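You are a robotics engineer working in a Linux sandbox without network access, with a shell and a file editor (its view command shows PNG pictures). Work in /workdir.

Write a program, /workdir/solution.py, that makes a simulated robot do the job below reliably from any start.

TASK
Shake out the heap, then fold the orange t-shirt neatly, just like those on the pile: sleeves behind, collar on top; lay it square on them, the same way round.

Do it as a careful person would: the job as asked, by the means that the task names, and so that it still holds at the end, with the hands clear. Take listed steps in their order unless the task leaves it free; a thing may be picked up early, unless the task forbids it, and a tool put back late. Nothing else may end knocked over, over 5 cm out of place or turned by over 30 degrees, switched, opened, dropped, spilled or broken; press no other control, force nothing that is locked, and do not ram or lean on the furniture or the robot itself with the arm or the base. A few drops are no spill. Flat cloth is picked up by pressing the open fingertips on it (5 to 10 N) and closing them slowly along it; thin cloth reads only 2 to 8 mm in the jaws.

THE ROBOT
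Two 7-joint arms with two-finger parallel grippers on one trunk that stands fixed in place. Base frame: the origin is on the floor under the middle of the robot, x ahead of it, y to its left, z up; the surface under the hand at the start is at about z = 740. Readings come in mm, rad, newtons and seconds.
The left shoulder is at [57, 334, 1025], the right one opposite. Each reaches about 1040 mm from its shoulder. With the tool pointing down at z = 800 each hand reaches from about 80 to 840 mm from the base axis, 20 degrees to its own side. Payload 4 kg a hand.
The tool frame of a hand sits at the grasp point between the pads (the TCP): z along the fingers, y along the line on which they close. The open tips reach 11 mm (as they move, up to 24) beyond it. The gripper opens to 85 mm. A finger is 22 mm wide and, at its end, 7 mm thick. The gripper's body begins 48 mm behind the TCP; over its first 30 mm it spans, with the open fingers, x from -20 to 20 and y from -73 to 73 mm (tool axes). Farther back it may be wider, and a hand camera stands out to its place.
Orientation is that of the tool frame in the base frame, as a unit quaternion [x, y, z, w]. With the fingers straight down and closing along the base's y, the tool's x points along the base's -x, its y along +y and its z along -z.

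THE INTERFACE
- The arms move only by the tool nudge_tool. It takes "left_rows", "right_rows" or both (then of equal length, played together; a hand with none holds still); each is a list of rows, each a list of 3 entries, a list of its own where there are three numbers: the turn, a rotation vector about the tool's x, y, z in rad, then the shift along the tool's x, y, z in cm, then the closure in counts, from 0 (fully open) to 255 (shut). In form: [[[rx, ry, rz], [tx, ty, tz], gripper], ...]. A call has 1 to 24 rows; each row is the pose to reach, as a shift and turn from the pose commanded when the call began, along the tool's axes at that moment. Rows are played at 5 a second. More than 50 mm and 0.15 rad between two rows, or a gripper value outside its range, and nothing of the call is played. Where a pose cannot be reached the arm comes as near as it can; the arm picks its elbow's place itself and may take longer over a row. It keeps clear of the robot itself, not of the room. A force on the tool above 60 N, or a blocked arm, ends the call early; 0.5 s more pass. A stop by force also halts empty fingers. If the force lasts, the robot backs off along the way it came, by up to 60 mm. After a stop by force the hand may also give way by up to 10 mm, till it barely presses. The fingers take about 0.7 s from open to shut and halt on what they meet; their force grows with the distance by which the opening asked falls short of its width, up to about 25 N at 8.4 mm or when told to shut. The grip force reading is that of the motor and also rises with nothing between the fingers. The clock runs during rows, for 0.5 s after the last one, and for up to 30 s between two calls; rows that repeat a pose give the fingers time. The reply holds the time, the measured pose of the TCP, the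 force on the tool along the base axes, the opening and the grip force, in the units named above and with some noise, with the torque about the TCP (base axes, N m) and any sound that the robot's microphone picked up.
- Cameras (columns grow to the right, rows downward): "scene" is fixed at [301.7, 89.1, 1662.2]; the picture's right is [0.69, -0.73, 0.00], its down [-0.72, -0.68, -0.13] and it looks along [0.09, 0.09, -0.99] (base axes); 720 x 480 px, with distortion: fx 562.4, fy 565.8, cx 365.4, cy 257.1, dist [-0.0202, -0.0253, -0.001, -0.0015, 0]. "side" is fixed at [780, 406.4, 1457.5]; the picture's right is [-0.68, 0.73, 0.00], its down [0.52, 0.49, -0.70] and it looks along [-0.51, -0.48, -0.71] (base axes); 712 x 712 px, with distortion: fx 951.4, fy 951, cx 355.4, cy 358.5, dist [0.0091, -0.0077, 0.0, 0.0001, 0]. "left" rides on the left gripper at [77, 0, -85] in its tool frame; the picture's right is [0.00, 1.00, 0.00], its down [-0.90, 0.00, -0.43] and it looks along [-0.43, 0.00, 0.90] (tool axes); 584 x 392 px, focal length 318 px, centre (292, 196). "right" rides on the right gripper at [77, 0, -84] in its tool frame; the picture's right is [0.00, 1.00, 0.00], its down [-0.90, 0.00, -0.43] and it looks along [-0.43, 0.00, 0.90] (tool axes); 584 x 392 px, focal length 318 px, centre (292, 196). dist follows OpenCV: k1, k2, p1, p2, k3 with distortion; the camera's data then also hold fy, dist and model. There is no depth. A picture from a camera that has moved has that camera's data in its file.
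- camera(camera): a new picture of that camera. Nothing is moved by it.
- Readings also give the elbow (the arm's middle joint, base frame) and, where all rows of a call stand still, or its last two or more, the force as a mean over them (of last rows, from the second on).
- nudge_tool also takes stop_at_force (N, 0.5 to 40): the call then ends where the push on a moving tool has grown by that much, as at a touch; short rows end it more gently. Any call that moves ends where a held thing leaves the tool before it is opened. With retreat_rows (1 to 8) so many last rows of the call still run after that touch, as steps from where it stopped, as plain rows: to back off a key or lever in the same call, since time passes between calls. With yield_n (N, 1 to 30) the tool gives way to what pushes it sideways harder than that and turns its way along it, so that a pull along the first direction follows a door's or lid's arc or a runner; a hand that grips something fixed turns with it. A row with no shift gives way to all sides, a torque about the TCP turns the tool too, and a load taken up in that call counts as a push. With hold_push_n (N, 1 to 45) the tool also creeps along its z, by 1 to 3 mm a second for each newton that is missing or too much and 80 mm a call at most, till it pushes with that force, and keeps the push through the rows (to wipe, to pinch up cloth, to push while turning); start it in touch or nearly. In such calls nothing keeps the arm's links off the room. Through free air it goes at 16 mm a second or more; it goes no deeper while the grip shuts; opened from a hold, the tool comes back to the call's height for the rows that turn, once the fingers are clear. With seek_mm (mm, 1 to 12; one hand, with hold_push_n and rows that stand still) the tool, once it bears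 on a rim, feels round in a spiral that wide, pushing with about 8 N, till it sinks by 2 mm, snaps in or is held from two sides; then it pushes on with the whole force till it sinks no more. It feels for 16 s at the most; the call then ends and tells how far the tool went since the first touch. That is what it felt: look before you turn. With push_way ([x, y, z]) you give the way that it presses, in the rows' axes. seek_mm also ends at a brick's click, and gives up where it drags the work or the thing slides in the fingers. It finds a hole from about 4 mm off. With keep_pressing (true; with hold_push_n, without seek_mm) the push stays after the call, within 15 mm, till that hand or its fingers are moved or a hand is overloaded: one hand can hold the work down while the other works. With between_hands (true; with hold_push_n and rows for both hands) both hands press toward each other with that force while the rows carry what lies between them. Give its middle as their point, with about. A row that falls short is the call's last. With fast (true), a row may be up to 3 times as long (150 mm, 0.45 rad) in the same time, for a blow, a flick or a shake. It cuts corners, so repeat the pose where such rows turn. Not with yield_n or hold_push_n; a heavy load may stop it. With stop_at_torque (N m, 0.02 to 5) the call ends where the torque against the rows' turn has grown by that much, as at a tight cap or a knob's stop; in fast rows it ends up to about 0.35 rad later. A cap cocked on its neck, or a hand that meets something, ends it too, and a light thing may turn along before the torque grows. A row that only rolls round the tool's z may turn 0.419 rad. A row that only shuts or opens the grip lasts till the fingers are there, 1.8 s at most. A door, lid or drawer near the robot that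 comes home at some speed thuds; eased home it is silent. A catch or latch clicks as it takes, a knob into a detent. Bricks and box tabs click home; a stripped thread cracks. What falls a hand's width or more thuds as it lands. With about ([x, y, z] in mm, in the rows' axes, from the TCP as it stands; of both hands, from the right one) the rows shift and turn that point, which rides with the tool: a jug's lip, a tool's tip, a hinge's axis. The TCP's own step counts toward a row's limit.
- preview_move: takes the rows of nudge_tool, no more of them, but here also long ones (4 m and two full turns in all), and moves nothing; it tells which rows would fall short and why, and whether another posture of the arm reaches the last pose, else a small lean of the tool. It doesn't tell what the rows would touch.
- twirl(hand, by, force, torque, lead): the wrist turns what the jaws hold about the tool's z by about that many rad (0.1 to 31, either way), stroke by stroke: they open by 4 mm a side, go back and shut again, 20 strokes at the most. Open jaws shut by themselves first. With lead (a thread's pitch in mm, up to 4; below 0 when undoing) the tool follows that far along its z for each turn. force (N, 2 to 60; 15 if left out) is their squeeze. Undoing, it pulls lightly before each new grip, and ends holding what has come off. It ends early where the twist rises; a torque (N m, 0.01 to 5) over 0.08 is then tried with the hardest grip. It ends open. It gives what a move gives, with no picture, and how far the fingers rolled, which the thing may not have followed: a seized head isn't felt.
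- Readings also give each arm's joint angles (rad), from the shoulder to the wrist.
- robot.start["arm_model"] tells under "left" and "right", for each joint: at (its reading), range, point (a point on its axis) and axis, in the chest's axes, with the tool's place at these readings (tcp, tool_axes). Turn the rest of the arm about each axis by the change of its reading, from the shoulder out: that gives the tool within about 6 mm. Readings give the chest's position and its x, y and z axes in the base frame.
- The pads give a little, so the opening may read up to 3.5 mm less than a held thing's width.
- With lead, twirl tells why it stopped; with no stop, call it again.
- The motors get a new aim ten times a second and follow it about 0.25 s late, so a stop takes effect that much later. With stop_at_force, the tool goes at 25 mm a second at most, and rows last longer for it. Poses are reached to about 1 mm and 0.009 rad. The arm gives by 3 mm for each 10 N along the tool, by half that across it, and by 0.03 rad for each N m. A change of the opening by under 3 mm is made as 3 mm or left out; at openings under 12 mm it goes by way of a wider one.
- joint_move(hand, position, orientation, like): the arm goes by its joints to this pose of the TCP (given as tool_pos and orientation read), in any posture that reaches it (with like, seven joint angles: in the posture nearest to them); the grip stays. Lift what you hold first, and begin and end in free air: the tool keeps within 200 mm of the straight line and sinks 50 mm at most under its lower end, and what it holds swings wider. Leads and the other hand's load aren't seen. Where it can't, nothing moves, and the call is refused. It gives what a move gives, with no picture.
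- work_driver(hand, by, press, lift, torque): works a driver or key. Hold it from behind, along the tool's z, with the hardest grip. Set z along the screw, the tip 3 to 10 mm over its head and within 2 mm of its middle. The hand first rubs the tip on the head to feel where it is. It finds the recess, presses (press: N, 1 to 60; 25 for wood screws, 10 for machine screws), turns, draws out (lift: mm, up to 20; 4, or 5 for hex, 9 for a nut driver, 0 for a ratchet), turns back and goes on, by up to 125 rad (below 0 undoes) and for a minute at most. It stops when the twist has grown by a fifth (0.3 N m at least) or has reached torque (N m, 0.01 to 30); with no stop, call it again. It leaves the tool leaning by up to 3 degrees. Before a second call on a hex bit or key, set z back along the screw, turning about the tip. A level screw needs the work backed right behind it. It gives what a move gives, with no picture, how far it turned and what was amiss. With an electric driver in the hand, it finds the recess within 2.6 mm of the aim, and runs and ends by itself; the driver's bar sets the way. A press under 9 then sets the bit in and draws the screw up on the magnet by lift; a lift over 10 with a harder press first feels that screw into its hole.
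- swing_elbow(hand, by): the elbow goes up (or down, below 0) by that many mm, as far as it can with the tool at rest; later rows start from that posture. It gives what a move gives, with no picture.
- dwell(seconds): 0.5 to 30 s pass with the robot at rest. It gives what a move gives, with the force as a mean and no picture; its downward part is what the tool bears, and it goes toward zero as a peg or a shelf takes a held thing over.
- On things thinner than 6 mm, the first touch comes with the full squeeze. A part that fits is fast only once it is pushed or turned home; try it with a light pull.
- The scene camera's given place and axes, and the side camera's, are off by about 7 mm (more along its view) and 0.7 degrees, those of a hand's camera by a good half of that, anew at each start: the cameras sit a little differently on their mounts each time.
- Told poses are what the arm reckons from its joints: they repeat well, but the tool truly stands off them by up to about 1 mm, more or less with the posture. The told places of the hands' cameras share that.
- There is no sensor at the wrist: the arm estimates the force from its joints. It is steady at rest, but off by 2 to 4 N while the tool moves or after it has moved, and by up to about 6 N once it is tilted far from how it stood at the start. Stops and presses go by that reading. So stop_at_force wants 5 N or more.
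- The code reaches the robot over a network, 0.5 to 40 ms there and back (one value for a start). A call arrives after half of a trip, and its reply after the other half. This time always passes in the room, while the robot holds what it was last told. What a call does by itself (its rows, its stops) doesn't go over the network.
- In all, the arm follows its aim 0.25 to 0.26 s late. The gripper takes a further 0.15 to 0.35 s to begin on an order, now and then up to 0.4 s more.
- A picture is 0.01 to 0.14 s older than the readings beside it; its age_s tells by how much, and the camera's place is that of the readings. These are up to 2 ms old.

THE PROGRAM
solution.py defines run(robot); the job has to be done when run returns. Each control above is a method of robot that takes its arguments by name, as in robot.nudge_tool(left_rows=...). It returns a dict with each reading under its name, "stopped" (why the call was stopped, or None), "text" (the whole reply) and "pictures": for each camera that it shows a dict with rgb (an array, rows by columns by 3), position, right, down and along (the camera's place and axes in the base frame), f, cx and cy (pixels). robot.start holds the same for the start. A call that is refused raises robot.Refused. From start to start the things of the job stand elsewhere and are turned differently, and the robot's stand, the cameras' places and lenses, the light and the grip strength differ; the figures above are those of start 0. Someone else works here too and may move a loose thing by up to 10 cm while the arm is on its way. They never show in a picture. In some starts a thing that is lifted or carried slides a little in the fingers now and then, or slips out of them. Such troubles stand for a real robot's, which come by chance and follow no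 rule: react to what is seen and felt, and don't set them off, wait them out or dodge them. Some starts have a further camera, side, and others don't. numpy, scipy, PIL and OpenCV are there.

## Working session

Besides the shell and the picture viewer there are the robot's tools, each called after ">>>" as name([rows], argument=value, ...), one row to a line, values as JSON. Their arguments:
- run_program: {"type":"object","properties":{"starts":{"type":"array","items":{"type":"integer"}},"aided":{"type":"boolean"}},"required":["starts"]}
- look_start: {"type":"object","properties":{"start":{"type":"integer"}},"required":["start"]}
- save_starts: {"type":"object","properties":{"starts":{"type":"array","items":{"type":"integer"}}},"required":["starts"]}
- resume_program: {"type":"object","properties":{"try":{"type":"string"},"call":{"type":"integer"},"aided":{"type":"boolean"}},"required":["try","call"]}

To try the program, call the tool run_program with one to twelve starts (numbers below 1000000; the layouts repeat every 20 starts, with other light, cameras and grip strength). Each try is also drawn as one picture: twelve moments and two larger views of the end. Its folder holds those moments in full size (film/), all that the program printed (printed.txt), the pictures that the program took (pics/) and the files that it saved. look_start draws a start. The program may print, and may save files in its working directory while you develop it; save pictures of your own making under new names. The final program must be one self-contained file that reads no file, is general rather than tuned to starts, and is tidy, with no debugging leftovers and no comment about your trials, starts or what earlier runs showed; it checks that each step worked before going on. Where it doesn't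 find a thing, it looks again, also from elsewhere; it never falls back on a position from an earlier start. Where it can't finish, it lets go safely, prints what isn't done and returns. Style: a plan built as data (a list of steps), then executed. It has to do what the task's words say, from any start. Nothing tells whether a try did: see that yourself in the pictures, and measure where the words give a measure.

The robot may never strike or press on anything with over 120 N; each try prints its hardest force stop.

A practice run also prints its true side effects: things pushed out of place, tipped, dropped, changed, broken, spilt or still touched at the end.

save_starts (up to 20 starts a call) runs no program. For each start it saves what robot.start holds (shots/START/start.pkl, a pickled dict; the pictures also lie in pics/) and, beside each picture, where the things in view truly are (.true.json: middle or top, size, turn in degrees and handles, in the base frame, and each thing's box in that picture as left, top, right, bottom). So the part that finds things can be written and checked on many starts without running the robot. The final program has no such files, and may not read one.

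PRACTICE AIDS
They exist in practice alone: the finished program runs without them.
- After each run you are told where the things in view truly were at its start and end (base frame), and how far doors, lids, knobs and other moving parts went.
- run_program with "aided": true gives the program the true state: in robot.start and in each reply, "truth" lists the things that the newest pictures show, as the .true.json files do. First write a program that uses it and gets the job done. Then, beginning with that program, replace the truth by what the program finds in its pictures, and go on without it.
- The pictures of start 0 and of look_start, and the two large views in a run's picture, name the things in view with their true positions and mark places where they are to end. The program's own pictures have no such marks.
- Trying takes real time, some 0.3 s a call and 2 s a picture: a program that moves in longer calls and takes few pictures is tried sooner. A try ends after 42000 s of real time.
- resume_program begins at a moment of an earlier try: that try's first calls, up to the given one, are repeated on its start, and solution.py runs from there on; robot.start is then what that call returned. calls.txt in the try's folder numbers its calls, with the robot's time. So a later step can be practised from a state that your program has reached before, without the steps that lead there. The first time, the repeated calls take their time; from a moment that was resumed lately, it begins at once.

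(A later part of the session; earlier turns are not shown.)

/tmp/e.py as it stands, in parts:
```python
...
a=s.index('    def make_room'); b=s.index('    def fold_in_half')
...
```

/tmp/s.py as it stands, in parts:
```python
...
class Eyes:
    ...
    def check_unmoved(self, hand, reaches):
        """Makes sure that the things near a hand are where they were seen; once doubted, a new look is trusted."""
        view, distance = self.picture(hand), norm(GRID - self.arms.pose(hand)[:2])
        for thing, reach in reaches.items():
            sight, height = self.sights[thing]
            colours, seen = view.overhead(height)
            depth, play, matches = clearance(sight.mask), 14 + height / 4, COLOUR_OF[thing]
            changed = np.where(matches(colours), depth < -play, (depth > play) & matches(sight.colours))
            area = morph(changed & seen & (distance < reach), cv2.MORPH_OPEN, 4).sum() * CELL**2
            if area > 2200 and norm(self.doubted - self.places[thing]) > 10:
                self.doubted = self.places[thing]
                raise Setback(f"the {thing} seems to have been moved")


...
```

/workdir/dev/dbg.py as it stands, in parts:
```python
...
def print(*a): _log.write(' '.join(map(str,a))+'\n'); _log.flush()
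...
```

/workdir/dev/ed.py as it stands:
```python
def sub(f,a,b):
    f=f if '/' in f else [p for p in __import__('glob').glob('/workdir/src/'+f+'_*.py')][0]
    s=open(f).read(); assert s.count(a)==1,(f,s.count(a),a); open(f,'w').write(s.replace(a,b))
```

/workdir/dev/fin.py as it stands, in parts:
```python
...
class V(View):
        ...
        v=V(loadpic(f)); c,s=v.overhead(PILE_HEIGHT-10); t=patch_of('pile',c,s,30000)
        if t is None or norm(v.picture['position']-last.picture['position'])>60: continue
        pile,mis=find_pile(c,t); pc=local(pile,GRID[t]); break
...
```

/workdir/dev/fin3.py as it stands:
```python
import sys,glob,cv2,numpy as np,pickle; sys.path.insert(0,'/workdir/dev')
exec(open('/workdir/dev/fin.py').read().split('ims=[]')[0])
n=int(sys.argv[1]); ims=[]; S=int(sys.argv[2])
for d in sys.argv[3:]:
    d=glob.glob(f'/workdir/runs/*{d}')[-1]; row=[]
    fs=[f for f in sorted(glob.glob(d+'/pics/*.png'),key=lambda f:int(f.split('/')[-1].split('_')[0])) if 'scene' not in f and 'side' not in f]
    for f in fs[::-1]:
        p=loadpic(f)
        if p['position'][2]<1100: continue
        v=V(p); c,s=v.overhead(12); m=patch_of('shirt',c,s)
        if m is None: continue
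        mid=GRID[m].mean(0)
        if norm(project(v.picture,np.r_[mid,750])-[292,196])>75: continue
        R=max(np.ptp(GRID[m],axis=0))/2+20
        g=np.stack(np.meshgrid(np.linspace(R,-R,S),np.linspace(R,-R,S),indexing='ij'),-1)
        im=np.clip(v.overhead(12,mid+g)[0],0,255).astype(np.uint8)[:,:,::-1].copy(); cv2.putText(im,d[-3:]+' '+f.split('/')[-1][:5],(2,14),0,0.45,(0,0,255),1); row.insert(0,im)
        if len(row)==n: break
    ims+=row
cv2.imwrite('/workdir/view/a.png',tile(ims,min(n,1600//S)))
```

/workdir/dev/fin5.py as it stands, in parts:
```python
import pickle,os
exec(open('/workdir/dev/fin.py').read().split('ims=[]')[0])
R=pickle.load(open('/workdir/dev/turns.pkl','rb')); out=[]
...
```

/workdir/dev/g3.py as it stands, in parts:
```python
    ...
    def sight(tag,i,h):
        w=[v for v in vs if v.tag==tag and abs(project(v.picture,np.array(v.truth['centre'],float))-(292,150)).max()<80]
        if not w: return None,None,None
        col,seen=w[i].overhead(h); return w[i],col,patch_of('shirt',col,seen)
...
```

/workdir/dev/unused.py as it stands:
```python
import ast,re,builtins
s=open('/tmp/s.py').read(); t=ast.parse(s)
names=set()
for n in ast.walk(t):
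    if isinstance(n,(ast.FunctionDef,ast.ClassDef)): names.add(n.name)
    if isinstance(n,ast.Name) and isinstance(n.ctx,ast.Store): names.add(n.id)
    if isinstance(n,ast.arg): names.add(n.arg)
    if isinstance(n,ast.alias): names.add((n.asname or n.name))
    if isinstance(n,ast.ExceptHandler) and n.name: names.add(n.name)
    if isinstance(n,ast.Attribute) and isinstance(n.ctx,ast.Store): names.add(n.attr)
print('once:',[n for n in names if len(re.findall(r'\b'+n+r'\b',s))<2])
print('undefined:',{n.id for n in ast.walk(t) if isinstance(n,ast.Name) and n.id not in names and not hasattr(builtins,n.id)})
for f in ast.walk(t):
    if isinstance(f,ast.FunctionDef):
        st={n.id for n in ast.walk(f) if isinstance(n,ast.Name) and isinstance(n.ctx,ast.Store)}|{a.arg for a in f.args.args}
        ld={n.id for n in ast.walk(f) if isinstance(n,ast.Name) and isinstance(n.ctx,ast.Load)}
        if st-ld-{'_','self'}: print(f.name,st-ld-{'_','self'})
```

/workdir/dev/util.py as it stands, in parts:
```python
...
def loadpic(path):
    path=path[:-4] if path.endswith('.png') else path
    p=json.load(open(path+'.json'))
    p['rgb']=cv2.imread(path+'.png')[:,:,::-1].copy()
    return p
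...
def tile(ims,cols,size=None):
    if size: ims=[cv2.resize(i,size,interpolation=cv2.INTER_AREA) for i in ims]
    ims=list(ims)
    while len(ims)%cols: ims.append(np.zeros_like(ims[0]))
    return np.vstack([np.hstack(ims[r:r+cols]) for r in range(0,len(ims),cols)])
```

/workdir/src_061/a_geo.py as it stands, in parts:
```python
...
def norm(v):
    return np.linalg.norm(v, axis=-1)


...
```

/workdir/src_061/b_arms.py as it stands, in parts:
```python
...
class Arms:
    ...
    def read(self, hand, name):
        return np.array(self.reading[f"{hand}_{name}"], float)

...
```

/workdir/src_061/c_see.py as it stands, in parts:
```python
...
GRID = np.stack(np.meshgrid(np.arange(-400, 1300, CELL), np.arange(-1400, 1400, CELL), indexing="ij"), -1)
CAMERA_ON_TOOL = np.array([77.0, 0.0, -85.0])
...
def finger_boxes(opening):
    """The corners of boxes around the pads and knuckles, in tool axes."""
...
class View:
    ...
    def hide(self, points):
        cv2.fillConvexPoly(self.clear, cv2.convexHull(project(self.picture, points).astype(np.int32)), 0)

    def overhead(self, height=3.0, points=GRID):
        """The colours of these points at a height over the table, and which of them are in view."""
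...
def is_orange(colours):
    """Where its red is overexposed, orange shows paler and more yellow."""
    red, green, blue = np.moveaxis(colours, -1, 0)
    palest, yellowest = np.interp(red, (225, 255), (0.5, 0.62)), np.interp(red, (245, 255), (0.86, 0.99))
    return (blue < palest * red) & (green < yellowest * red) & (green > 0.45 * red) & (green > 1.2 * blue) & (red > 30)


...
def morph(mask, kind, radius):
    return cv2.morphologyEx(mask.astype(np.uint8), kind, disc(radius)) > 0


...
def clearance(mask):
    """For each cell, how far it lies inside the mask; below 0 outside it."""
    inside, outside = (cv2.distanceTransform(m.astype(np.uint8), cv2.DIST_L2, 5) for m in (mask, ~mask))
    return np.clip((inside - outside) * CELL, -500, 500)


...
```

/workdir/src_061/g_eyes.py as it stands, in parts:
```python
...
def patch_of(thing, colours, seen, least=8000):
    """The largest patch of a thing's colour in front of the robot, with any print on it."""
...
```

>>> run_program(starts=[261,262,275,277,278,265,266,268,269,270,274,279])

```text
start 261: the program ran to its end; ended at 357 s after 140 calls; force stops 0; side effects: none; picture: runs/061_start261/film.png
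truly, at the start (base frame, mm): small orange t-shirt middle [632.0, 192.0, 772.0], its own corners (two of the hem, then the upper outer ends) [[711.0, 202.0, 741.0], [639.0, 189.0, 741.0], [575.0, 287.0, 741.0], [692.0, 119.0, 741.0]], the middle of its top edge [546.0, 209.0, 745.0], 20% lying open; squeezer cone middle [658.0, 415.0, 773.0], turned -84.0 degrees; pip ring middle [744.0, 424.0, 759.0], turned -84.0 degrees; squeezer beaker middle [691.0, 523.0, 787.0], turned -84.0 degrees; folded teal t-shirt middle [718.0, -331.0, 783.0], turned -104.0 degrees
truly, at the end (base frame, mm): small orange t-shirt middle [703.0, -324.0, 807.0], its own corners (two of the hem, then the upper outer ends) [[782.0, -316.0, 800.0], [760.0, -346.0, 805.0], [718.0, -387.0, 805.0], [742.0, -260.0, 804.0]], the middle of its top edge [816.0, -352.0, 795.0], 27% lying open; squeezer cone middle [658.0, 415.0, 773.0], turned -84.0 degrees
The orange t-shirt lies folded on the pile.

start 262: the program ran to its end; ended at 422 s after 153 calls; force stops 0; side effects: none; picture: runs/061_start262/film.png
truly, at the start (base frame, mm): small orange t-shirt middle [651.0, 142.0, 772.0], its own corners (two of the hem, then the upper outer ends) [[729.0, 158.0, 741.0], [658.0, 140.0, 741.0], [589.0, 233.0, 741.0], [716.0, 74.0, 741.0]], the middle of its top edge [565.0, 154.0, 745.0], 21% lying open; squeezer cone middle [623.0, 419.0, 773.0], turned -83.0 degrees; folded teal t-shirt middle [692.0, -222.0, 783.0], turned -113.0 degrees; squeezer beaker middle [655.0, 528.0, 787.0], turned -83.0 degrees; pip ring middle [710.0, 429.0, 759.0], turned -83.0 degrees; folded blue t-shirt middle [700.0, -218.0, 762.0], turned -116.0 degrees; linen board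 middle [698.0, -220.0, 746.0], turned -114.0 degrees; squeezer board middle [721.0, 487.0, 746.0], turned -83.0 degrees; squeezer cover middle [812.0, 438.0, 785.0], turned -83.0 degrees; squeezer strainer middle [779.0, 548.0, 765.0], turned -83.0 degrees
truly, at the end (base frame, mm): small orange t-shirt middle [683.0, -219.0, 806.0], its own corners (two of the hem, then the upper outer ends) [[770.0, -213.0, 799.0], [747.0, -275.0, 800.0], [684.0, -241.0, 803.0], [736.0, -148.0, 802.0]], the middle of its top edge [778.0, -265.0, 795.0], 28% lying open; squeezer cone middle [623.0, 419.0, 773.0], turned -83.0 degrees; squeezer beaker middle [655.0, 528.0, 787.0], turned -83.0 degrees
The orange t-shirt lies folded on the pile.

start 275: the program ran to its end; ended at 350 s after 148 calls; force stops 0; side effects: none; picture: runs/061_start275/film.png
truly, at the start (base frame, mm): small orange t-shirt middle [530.0, -412.0, 772.0], its own corners (two of the hem, then the upper outer ends) [[572.0, -479.0, 741.0], [530.0, -419.0, 741.0], [592.0, -321.0, 741.0], [489.0, -497.0, 741.0]], the middle of its top edge [509.0, -327.0, 745.0], 21% lying open; folded teal t-shirt middle [210.0, -686.0, 783.0], turned -146.0 degrees; folded blue t-shirt middle [216.0, -695.0, 762.0], turned -148.0 degrees; linen board middle [217.0, -688.0, 746.0], turned -147.0 degrees
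truly, at the end (base frame, mm): small orange t-shirt middle [206.0, -676.0, 806.0], its own corners (two of the hem, then the upper outer ends) [[256.0, -714.0, 802.0], [218.0, -741.0, 802.0], [180.0, -747.0, 803.0], [216.0, -669.0, 808.0]], the middle of its top edge [262.0, -780.0, 801.0], 27% lying open; folded teal t-shirt middle [210.0, -686.0, 783.0], turned -146.0 degrees; folded blue t-shirt middle [216.0, -695.0, 762.0], turned -148.0 degrees
While about to fold it in half, collar on top: the shirt seems to have been moved
The orange t-shirt lies folded on the pile.

start 277: the program ran to its end; ended at 377 s after 145 calls; force stops 0; side effects: none; picture: runs/061_start277/film.png
truly, at the start (base frame, mm): small orange t-shirt middle [576.0, -528.0, 772.0], its own corners (two of the hem, then the upper outer ends) [[617.0, -596.0, 741.0], [576.0, -536.0, 741.0], [639.0, -438.0, 741.0], [534.0, -613.0, 741.0]], the middle of its top edge [556.0, -443.0, 745.0], 20% lying open
truly, at the end (base frame, mm): small orange t-shirt middle [294.0, -723.0, 805.0], its own corners (two of the hem, then the upper outer ends) [[374.0, -749.0, 806.0], [307.0, -792.0, 802.0], [297.0, -766.0, 805.0], [336.0, -667.0, 808.0]], the middle of its top edge [384.0, -805.0, 795.0], 30% lying open; folded teal t-shirt middle [303.0, -740.0, 783.0], turned -139.0 degrees
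The orange t-shirt lies folded on the pile.

start 278: the program ran to its end; ended at 351 s after 143 calls; force stops 0; side effects: none; picture: runs/061_start278/film.png
truly, at the start (base frame, mm): small orange t-shirt middle [451.0, 421.0, 772.0], its own corners (two of the hem, then the upper outer ends) [[487.0, 492.0, 741.0], [457.0, 425.0, 741.0], [341.0, 429.0, 741.0], [545.0, 430.0, 741.0]], the middle of its top edge [389.0, 361.0, 745.0], 21% lying open; squeezer cone middle [319.0, 687.0, 773.0], turned -50.0 degrees; pip ring middle [386.0, 743.0, 759.0], turned -50.0 degrees; squeezer cover middle [467.0, 807.0, 785.0], turned -50.0 degrees
truly, at the end (base frame, mm): small orange t-shirt middle [763.0, 140.0, 806.0], its own corners (two of the hem, then the upper outer ends) [[798.0, 221.0, 803.0], [848.0, 163.0, 799.0], [814.0, 117.0, 813.0], [741.0, 195.0, 809.0]], the middle of its top edge [847.0, 210.0, 795.0], 27% lying open; squeezer cone middle [319.0, 687.0, 773.0], turned -50.0 degrees
The orange t-shirt lies folded on the pile.

start 265: the program ran to its end; ended at 1145 s after 422 calls; force stops 0; side effects: none; picture: runs/061_start265/film.png
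truly, at the start (base frame, mm): small orange t-shirt middle [390.0, -582.0, 772.0], its own corners (two of the hem, then the upper outer ends) [[459.0, -622.0, 741.0], [394.0, -589.0, 741.0], [403.0, -473.0, 741.0], [394.0, -677.0, 741.0]], the middle of its top edge [333.0, -517.0, 745.0], 20% lying open; squeezer cone middle [641.0, -393.0, 773.0], turned -140.0 degrees; pip ring middle [697.0, -460.0, 759.0], turned -140.0 degrees
truly, at the end (base frame, mm): small orange t-shirt middle [113.0, -816.0, 806.0], its own corners (two of the hem, then the upper outer ends) [[187.0, -820.0, 802.0], [143.0, -869.0, 801.0], [165.0, -842.0, 799.0], [179.0, -765.0, 803.0]], the middle of its top edge [202.0, -880.0, 796.0], 28% lying open; squeezer cone middle [641.0, -393.0, 773.0], turned -140.0 degrees
While about to see that it lies neat and square, and stand back: the shirt is wrinkled
While about to shake out the heap: the cloth did not come along: a hand fell short
While about to shake out the heap: the fingers took no cloth
The orange t-shirt lies folded on the pile.

start 266: the program ran to its end; ended at 346 s after 147 calls; force stops 0; side effects: none; picture: runs/061_start266/film.png
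truly, at the start (base frame, mm): small orange t-shirt middle [605.0, -477.0, 772.0], its own corners (two of the hem, then the upper outer ends) [[656.0, -538.0, 741.0], [606.0, -485.0, 741.0], [655.0, -379.0, 741.0], [576.0, -567.0, 741.0]], the middle of its top edge [573.0, -396.0, 745.0], 21% lying open; folded teal t-shirt middle [365.0, -734.0, 783.0], turned -128.0 degrees; folded blue t-shirt middle [377.0, -737.0, 762.0], turned -131.0 degrees; linen board middle [372.0, -733.0, 746.0], turned -129.0 degrees
truly, at the end (base frame, mm): small orange t-shirt middle [353.0, -727.0, 806.0], its own corners (two of the hem, then the upper outer ends) [[426.0, -756.0, 802.0], [385.0, -796.0, 802.0], [339.0, -795.0, 808.0], [368.0, -659.0, 810.0]], the middle of its top edge [454.0, -793.0, 795.0], 29% lying open; folded teal t-shirt middle [365.0, -734.0, 783.0], turned -128.0 degrees; folded blue t-shirt middle [377.0, -737.0, 762.0], turned -131.0 degrees
While about to fold it in half, collar on top: the shirt seems to have been moved
The orange t-shirt lies folded on the pile.

start 268: the program ran to its end; ended at 380 s after 145 calls; force stops 0; side effects: none; picture: runs/061_start268/film.png
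truly, at the start (base frame, mm): small orange t-shirt middle [539.0, 15.0, 772.0], its own corners (two of the hem, then the upper outer ends) [[617.0, 3.0, 741.0], [545.0, 11.0, 741.0], [511.0, 122.0, 741.0], [577.0, -71.0, 741.0]], the middle of its top edge [461.0, 55.0, 745.0], 21% lying open; squeezer cone middle [581.0, 266.0, 773.0], turned -91.0 degrees; folded teal t-shirt middle [566.0, -448.0, 783.0], turned -118.0 degrees; pip ring middle [668.0, 264.0, 759.0], turned -91.0 degrees; folded blue t-shirt middle [575.0, -444.0, 762.0], turned -120.0 degrees; squeezer beaker middle [628.0, 369.0, 787.0], turned -91.0 degrees; linen board middle [573.0, -446.0, 746.0], turned -119.0 degrees; squeezer board middle [687.0, 319.0, 746.0], turned -91.0 degrees; squeezer cover middle [771.0, 257.0, 785.0], turned -91.0 degrees
truly, at the end (base frame, mm): small orange t-shirt middle [555.0, -444.0, 806.0], its own corners (two of the hem, then the upper outer ends) [[631.0, -459.0, 802.0], [602.0, -469.0, 802.0], [553.0, -493.0, 804.0], [615.0, -420.0, 803.0]], the middle of its top edge [655.0, -506.0, 796.0], 28% lying open; folded teal t-shirt middle [566.0, -448.0, 783.0], turned -118.0 degrees; folded blue t-shirt middle [575.0, -444.0, 762.0], turned -120.0 degrees; linen board middle [573.0, -446.0, 746.0], turned -119.0 degrees; squeezer beaker middle [628.0, 369.0, 787.0], turned -91.0 degrees; squeezer cone middle [581.0, 266.0, 773.0], turned -91.0 degrees
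The orange t-shirt lies folded on the pile.

start 269: the program ran to its end; ended at 368 s after 142 calls; force stops 0; side effects: none; picture: runs/061_start269/film.png
truly, at the start (base frame, mm): small orange t-shirt middle [525.0, -381.0, 772.0], its own corners (two of the hem, then the upper outer ends) [[601.0, -357.0, 741.0], [532.0, -383.0, 741.0], [453.0, -298.0, 741.0], [597.0, -442.0, 741.0]], the middle of its top edge [438.0, -379.0, 745.0], 21% lying open; squeezer beaker middle [586.0, -20.0, 787.0], turned -87.0 degrees; squeezer cone middle [546.0, -127.0, 773.0], turned -87.0 degrees; pip ring middle [633.0, -122.0, 759.0], turned -87.0 degrees; squeezer board middle [648.0, -65.0, 746.0], turned -87.0 degrees; squeezer cover middle [736.0, -121.0, 785.0], turned -87.0 degrees; squeezer strainer middle [711.0, -9.0, 765.0], turned -87.0 degrees; folded teal t-shirt middle [576.0, -847.0, 783.0], turned -74.0 degrees; folded blue t-shirt middle [585.0, -835.0, 762.0], turned -76.0 degrees; linen board middle [580.0, -842.0, 746.0], turned -75.0 degrees
truly, at the end (base frame, mm): small orange t-shirt middle [570.0, -857.0, 806.0], its own corners (two of the hem, then the upper outer ends) [[643.0, -816.0, 809.0], [647.0, -858.0, 804.0], [610.0, -930.0, 800.0], [566.0, -814.0, 810.0]], the middle of its top edge [676.0, -819.0, 795.0], 27% lying open
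The orange t-shirt lies folded on the pile.

start 270: the program ran to its end; ended at 368 s after 142 calls; force stops 0; side effects: none; picture: runs/061_start270/film.png
truly, at the start (base frame, mm): small orange t-shirt middle [572.0, -113.0, 772.0], its own corners (two of the hem, then the upper outer ends) [[650.0, -128.0, 741.0], [578.0, -118.0, 741.0], [548.0, -5.0, 741.0], [607.0, -201.0, 741.0]], the middle of its top edge [496.0, -70.0, 745.0], 21% lying open; folded teal t-shirt middle [498.0, -463.0, 783.0], turned -92.0 degrees; folded blue t-shirt middle [511.0, -458.0, 762.0], turned -95.0 degrees; squeezer cone middle [600.0, 202.0, 773.0], turned -96.0 degrees; linen board middle [504.0, -459.0, 746.0], turned -93.0 degrees; pip ring middle [686.0, 193.0, 759.0], turned -96.0 degrees; squeezer beaker middle [655.0, 301.0, 787.0], turned -96.0 degrees
truly, at the end (base frame, mm): small orange t-shirt middle [490.0, -464.0, 805.0], its own corners (two of the hem, then the upper outer ends) [[566.0, -428.0, 802.0], [546.0, -500.0, 805.0], [506.0, -532.0, 805.0], [530.0, -418.0, 802.0]], the middle of its top edge [603.0, -474.0, 795.0], 29% lying open; folded teal t-shirt middle [498.0, -463.0, 783.0], turned -92.0 degrees; folded blue t-shirt middle [511.0, -458.0, 762.0], turned -95.0 degrees; linen board middle [504.0, -459.0, 746.0], turned -93.0 degrees; squeezer beaker middle [655.0, 301.0, 787.0], turned -96.0 degrees
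The orange t-shirt lies folded on the pile.

start 274: the program ran to its end; ended at 368 s after 153 calls; force stops 0; side effects: none; picture: runs/061_start274/film.png
truly, at the start (base frame, mm): small orange t-shirt middle [570.0, -464.0, 772.0], its own corners (two of the hem, then the upper outer ends) [[649.0, -453.0, 741.0], [577.0, -467.0, 741.0], [513.0, -370.0, 741.0], [631.0, -536.0, 741.0]], the middle of its top edge [485.0, -448.0, 745.0], 21% lying open; folded teal t-shirt middle [529.0, -830.0, 783.0], turned -111.0 degrees; folded blue t-shirt middle [538.0, -831.0, 762.0], turned -113.0 degrees; linen board middle [535.0, -828.0, 746.0], turned -112.0 degrees; squeezer cone middle [590.0, -172.0, 773.0], turned -96.0 degrees; squeezer beaker middle [646.0, -73.0, 787.0], turned -96.0 degrees
truly, at the end (base frame, mm): small orange t-shirt middle [522.0, -824.0, 806.0], its own corners (two of the hem, then the upper outer ends) [[599.0, -827.0, 806.0], [589.0, -857.0, 801.0], [526.0, -853.0, 807.0], [544.0, -760.0, 810.0]], the middle of its top edge [630.0, -866.0, 795.0], 27% lying open
The orange t-shirt lies folded on the pile.

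start 279: the program ran to its end; ended at 398 s after 150 calls; force stops 0; side effects: none; picture: runs/061_start279/film.png
truly, at the start (base frame, mm): small orange t-shirt middle [614.0, 86.0, 772.0], its own corners (two of the hem, then the upper outer ends) [[693.0, 82.0, 741.0], [620.0, 82.0, 741.0], [575.0, 190.0, 741.0], [660.0, 4.0, 741.0]], the middle of its top edge [533.0, 118.0, 745.0], 21% lying open; squeezer cone middle [675.0, 340.0, 773.0], turned -94.0 degrees; folded teal t-shirt middle [557.0, -363.0, 783.0], turned -83.0 degrees; folded blue t-shirt middle [569.0, -352.0, 762.0], turned -86.0 degrees; pip ring middle [761.0, 333.0, 759.0], turned -94.0 degrees; linen board middle [562.0, -358.0, 746.0], turned -85.0 degrees; squeezer beaker middle [727.0, 440.0, 787.0], turned -94.0 degrees; squeezer board middle [784.0, 388.0, 746.0], turned -94.0 degrees
truly, at the end (base frame, mm): small orange t-shirt middle [545.0, -366.0, 806.0], its own corners (two of the hem, then the upper outer ends) [[619.0, -345.0, 803.0], [613.0, -382.0, 799.0], [564.0, -416.0, 808.0], [552.0, -298.0, 808.0]], the middle of its top edge [664.0, -352.0, 795.0], 27% lying open; folded teal t-shirt middle [557.0, -363.0, 783.0], turned -83.0 degrees; folded blue t-shirt middle [569.0, -352.0, 762.0], turned -86.0 degrees; linen board middle [562.0, -358.0, 746.0], turned -85.0 degrees; squeezer cone middle [675.0, 340.0, 773.0], turned -94.0 degrees
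The orange t-shirt lies folded on the pile.
```

```bash
cd /workdir && python dev/fin.py 061
```

```text
261 off [-2.  4.] turn 2.6 size [226. 187.] pile [219. 181.] edges top,left,fold,right [ 3.  6.  7. -1.] flaws [-23. -26. -18. -12. -26. -19.] wr 5.5
262 off [ 1. -1.] turn 5.0 size [219. 197.] pile [218. 181.] edges top,left,fold,right [-1.  7.  4. 10.] flaws [-16. -16. -29. -12. -24.  -9.] wr 6.0
265 off [3. 9.] turn 1.1 size [229. 200.] pile [219. 180.] edges top,left,fold,right [ 7. 15.  3.  4.] flaws [-24. -13. -27.  -7. -21. -13.] wr 5.3
266 off [ 1. -7.] turn -2.4 size [233. 186.] pile [218. 181.] edges top,left,fold,right [ 8. -0.  6. 10.] flaws [-20. -27. -17. -11. -28.  -7.] wr 5.1
268 off [-1. -2.] turn -1.0 size [228. 194.] pile [220. 184.] edges top,left,fold,right [5. 3. 4. 6.] flaws [-25. -19. -25. -13. -22. -17.] wr 4.5
269 off [ 1. -5.] turn 1.3 size [228. 193.] pile [222. 182.] edges top,left,fold,right [3. 4. 2. 9.] flaws [-25. -20. -20. -10. -29. -23.] wr 4.6
270 off [ 1. -0.] turn 0.6 size [228. 198.] pile [220. 180.] edges top,left,fold,right [ 6. 13.  4.  6.] flaws [-25. -15. -22.  -6. -26. -15.] wr 3.9
274 off [ 2. -1.] turn 0.3 size [226. 183.] pile [216. 179.] edges top,left,fold,right [7. 2. 3. 2.] flaws [-23. -30. -15. -11. -27. -23.] wr 5.6
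275 off [4. 2.] turn -3.4 size [230. 194.] pile [222. 184.] edges top,left,fold,right [10. 12. -1.  5.] flaws [-23. -19. -25. -11. -28. -21.] wr 4.3
277 off [-6.  2.] turn 3.1 size [230. 194.] pile [218. 181.] edges top,left,fold,right [ 2. 11. 13.  6.] flaws [-23. -19. -27. -12. -22. -15.] wr 6.1
278 off [ 2. -4.] turn -0.5 size [219. 181.] pile [216. 177.] edges top,left,fold,right [ 4. -3. -1.  6.] flaws [-16. -32. -11. -11. -19. -23.] wr 6.1
279 off [ 0. -2.] turn 0.0 size [226. 184.] pile [218. 181.] edges top,left,fold,right [ 3. -1.  4.  3.] flaws [-23. -29. -14. -10. -26. -25.] wr 3.3
```

View /workdir/view/a.png

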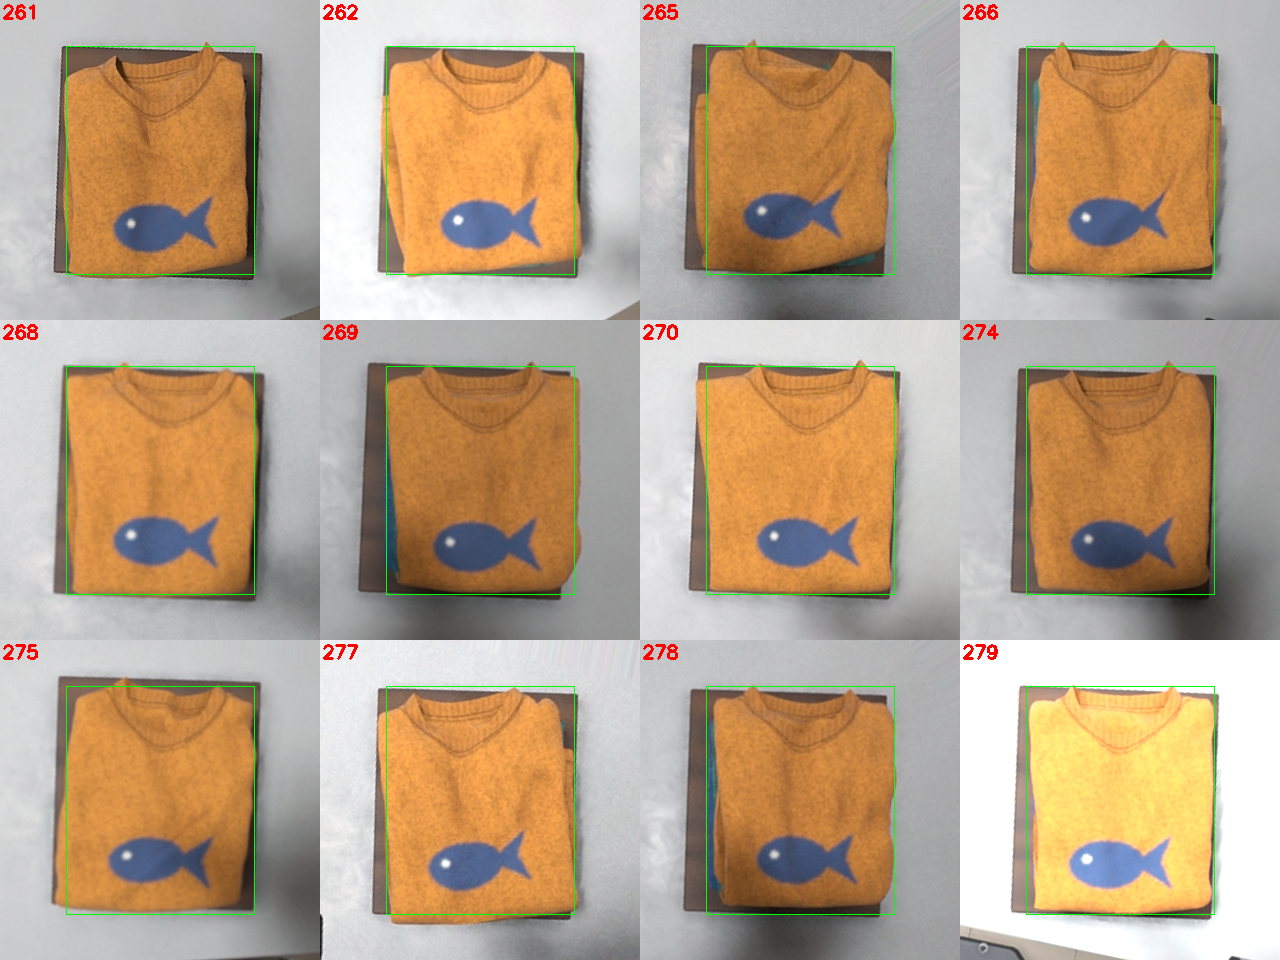

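View /workdir/runs/061_start265/film.png

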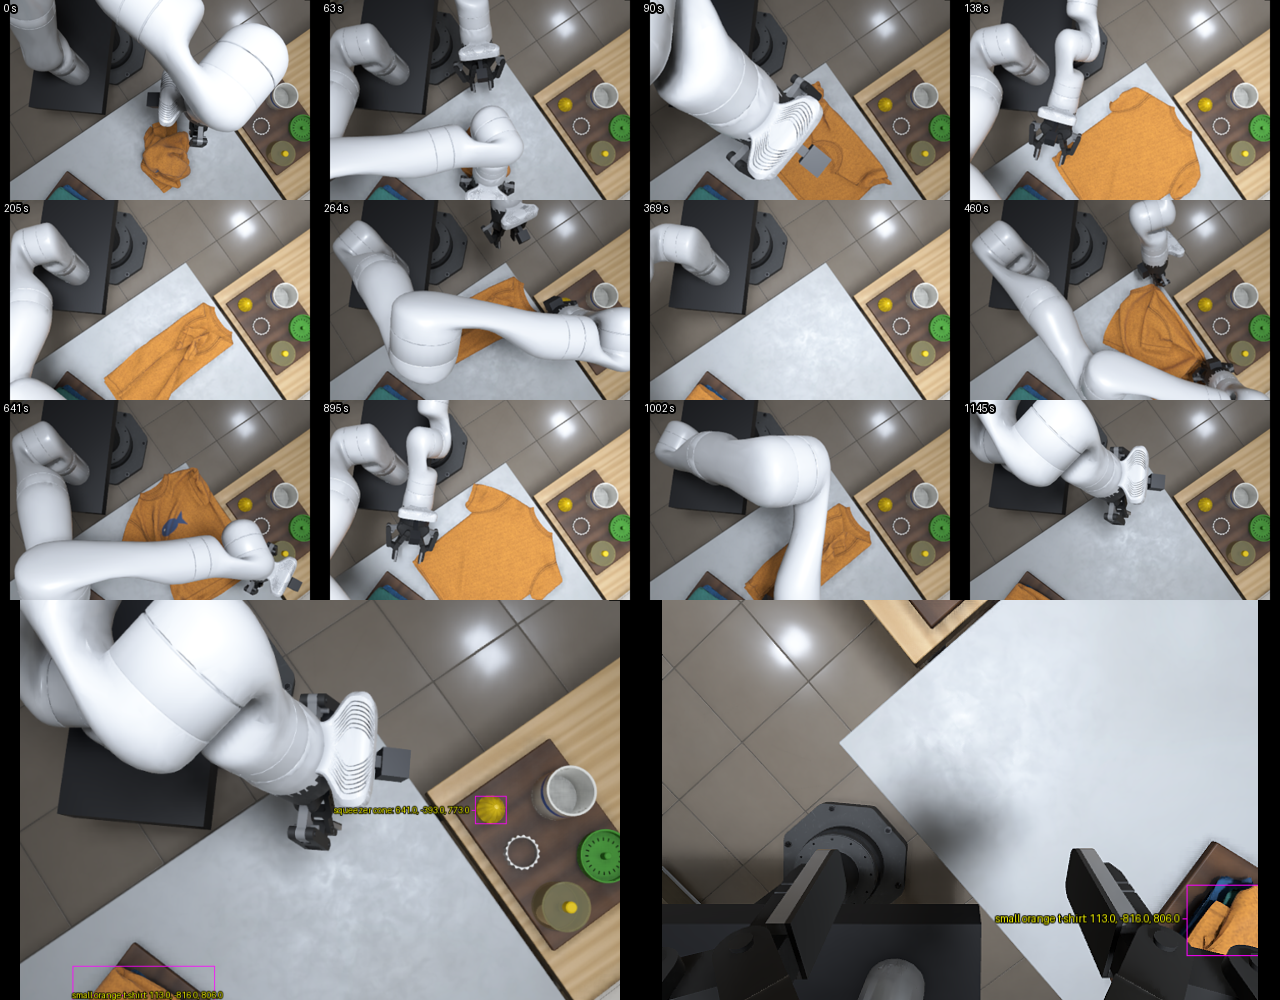

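```bash
cd /workdir && python dev/fin3.py 64 200 061_start265 && cp view/a.png view/b.png && python - <<'EOF'
import sys,glob,cv2,numpy as np; sys.path.insert(0,'/workdir/dev')
from util import tile,loadpic
ims=[]
for d in ('275','266'):
    fs=sorted(glob.glob(f'/workdir/runs/061_start{d}/pics/*.png'),key=lambda f:int(f.split('/')[-1].split('_')[0]))[-14:-8]
    for f in fs:
        im=cv2.resize(cv2.imread(f),(438,294)); cv2.putText(im,d+' '+f.split('/')[-1],(2,14),0,0.5,(0,0,255),1); ims.append(im)
cv2.imwrite('/workdir/view/a.png',tile(ims,3))
EOF
```

```text
(no output)
```

View /workdir/view/b.png

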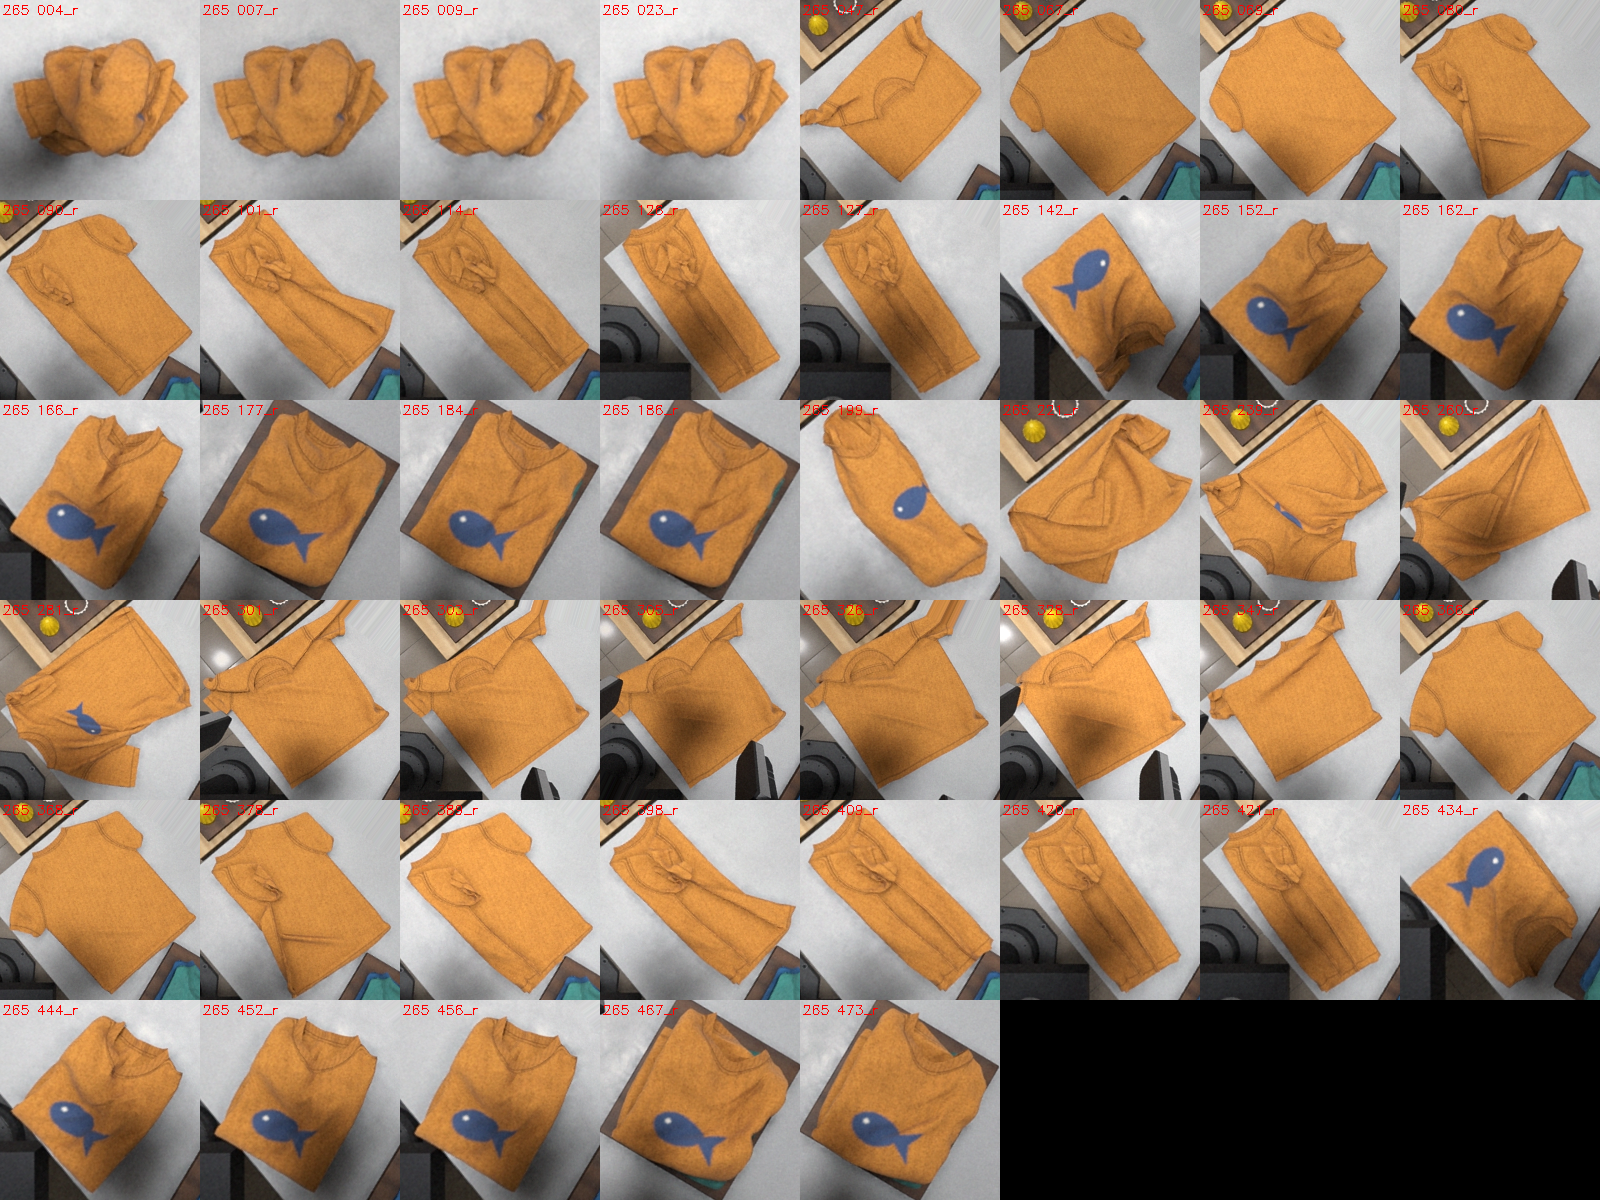

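View /workdir/view/a.png

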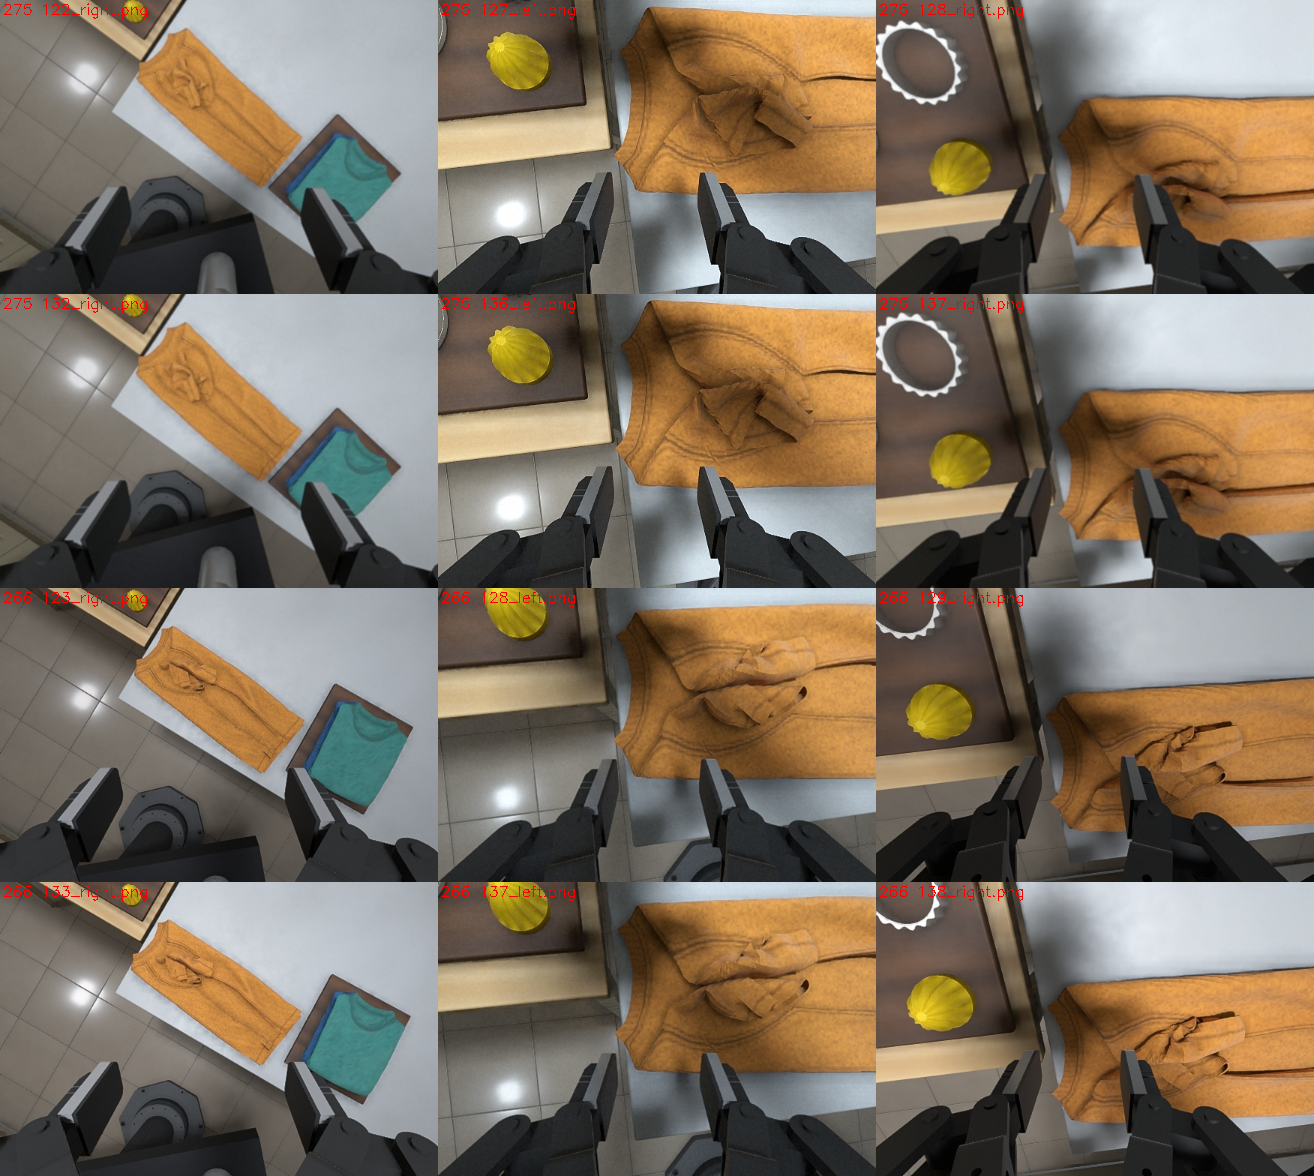

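```bash
cd /workdir && cat > dev/fin6.py <<'EOF'
exec(open('/workdir/dev/fin.py').read().split('ims=[]')[0])
for d,a,b in (('275','122','128'),('266','123','129')):
    c0,s0=V(loadpic(f'/workdir/runs/061_start{d}/pics/{a}_right.png')).overhead(5); m=patch_of('shirt',c0,s0)
    p=loadpic(f'/workdir/runs/061_start{d}/pics/{b}_right.png'); v=V(p)
    z=0.903*np.array(p['along'])-0.43*np.array(p['down']); x=-0.43*np.array(p['along'])-0.903*np.array(p['down']); ax=np.c_[x,np.cross(z,x),z]; tcp=p['position']-ax@CAMERA_ON_TOOL
    for box in finger_boxes(44): v.hide(tcp+box@ax.T)
    c,s=v.overhead(5); near=s&(norm(GRID-tcp[:2])<150)
    for shift in ((0,0),(20,0),(-20,0),(0,20),(0,-20)):
        mm,cc=np.roll(m,shift,(0,1)),np.roll(c0,shift,(0,1)); depth=clearance(mm); play=15.25
        old=morph(np.where(is_orange(c),depth<-play,(depth>play)&is_orange(cc))&near,cv2.MORPH_OPEN,4)
        shown=is_orange(c)&s; joined=ndimage.binary_propagation(shown&mm,mask=shown)
        new=morph(np.where(shown,joined&(depth<-play),(depth>play)&is_orange(cc))&near,cv2.MORPH_OPEN,4)
        l,n=ndimage.label(old)
        print(d,shift,'old',old.sum()*4,'new',new.sum()*4,[(GRID[l==i].mean(0).round().tolist(),int((l==i).sum()*4),c[l==i].mean(0).round().tolist()) for i in range(1,n+1)] if shift==(0,0) else '')
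EOF
python dev/fin6.py
```

```text
275 (0, 0) old 2440 new 0 [([753.0, -305.0], 2440, [151.0, 123.0, 24.0])]
275 (20, 0) old 4724 new 2284 
275 (-20, 0) old 5680 new 3240 
275 (0, 20) old 5508 new 3068 
275 (0, -20) old 7276 new 4836 
266 (0, 0) old 2876 new 680 [([624.0, -279.0], 168, [32.0, 25.0, 19.0]), ([665.0, -313.0], 512, [55.0, 48.0, 44.0]), ([841.0, -252.0], 2196, [151.0, 125.0, 22.0])]
266 (20, 0) old 5360 new 3164 
266 (-20, 0) old 8532 new 6336 
266 (0, 20) old 6560 new 4364 
266 (0, -20) old 5932 new 3736 
```

```bash
cd /workdir && python - <<'EOF'
exec(open('dev/ed.py').read())
sub('g','''            changed = np.where(matches(colours), depth < -play, (depth > play) & matches(sight.colours))
''','''            shown = matches(colours) & seen
            joined = ndimage.binary_propagation(shown & sight.mask, mask=shown)
            changed = np.where(shown, joined & (depth < -play), (depth > play) & matches(sight.colours))
''')
EOF
cat src/[a-y]_*.py > solution.py && cp solution.py /tmp/s.py && python dev/unused.py; awk 'length>120' src/*.py; grep -nE "print\(|open\(|pickle|truth|import " solution.py; grep -nE "#" solution.py | grep -viE "^[0-9]+:# -" | cut -c1-150; cp -r src src_062
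```

```text
once: ['run']
undefined: set()
make_room {'sight'}
line_up {'sight'}
pat {'sight'}
stand_back {'sight'}
1:import bisect
2:from collections import namedtuple
3:from contextlib import contextmanager, suppress
5:import cv2
6:import numpy as np
7:from scipy import ndimage
8:from scipy.optimize import least_squares
9:from scipy.spatial.transform import Rotation
10:from scipy.stats import theilslopes
1605:            print(f"While about to {step.name}: {setback}")
1620:        print("Not done:", "; ".join(step.name for step in left_over))
1624:        print("The orange t-shirt lies folded on the pile.")
13:# A hand's pose is [x, y, z, yaw, lean_x, lean_y, opening]: the place of the
14:# fingertips, the bearing of the camera's side and the lean of the fingers away
15:# from straight down. The jaws close across the yaw.
269:# Pictures are redrawn from above on one grid that covers the robot's reach.
457:# A track is what one hand's fingertips have to do: rows of
458:# [x, y, height over the table, bearing of the pinched ridge, opening, grounded, tilt].
459:# The tilt leans the fingers across the ridge, toward its left. Where a row is grounded,
460:# any further lean has to leave both fingertips on the table. A track that pinches
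461:# begins with two rows: the open fingers set down, and the same fingers shut.
462:# As an edge is turned over, the tilt goes to LANDING_TILT and any twist is mirrored;
463:# the lean along the ridge had best stay as it is, or one end of the edge goes slack.
464:# The last row of a track is where the fingers go once they have let go.
583:# A job gives each working hand its track and the style in which it follows it.
718:# The shirt's frame stands on the middle of its hem and points to its collar.
719:# A folded shirt's frame stands on its middle and points to its collar too.
1573:# Each step begins with a look, which also checks the step before it.
```

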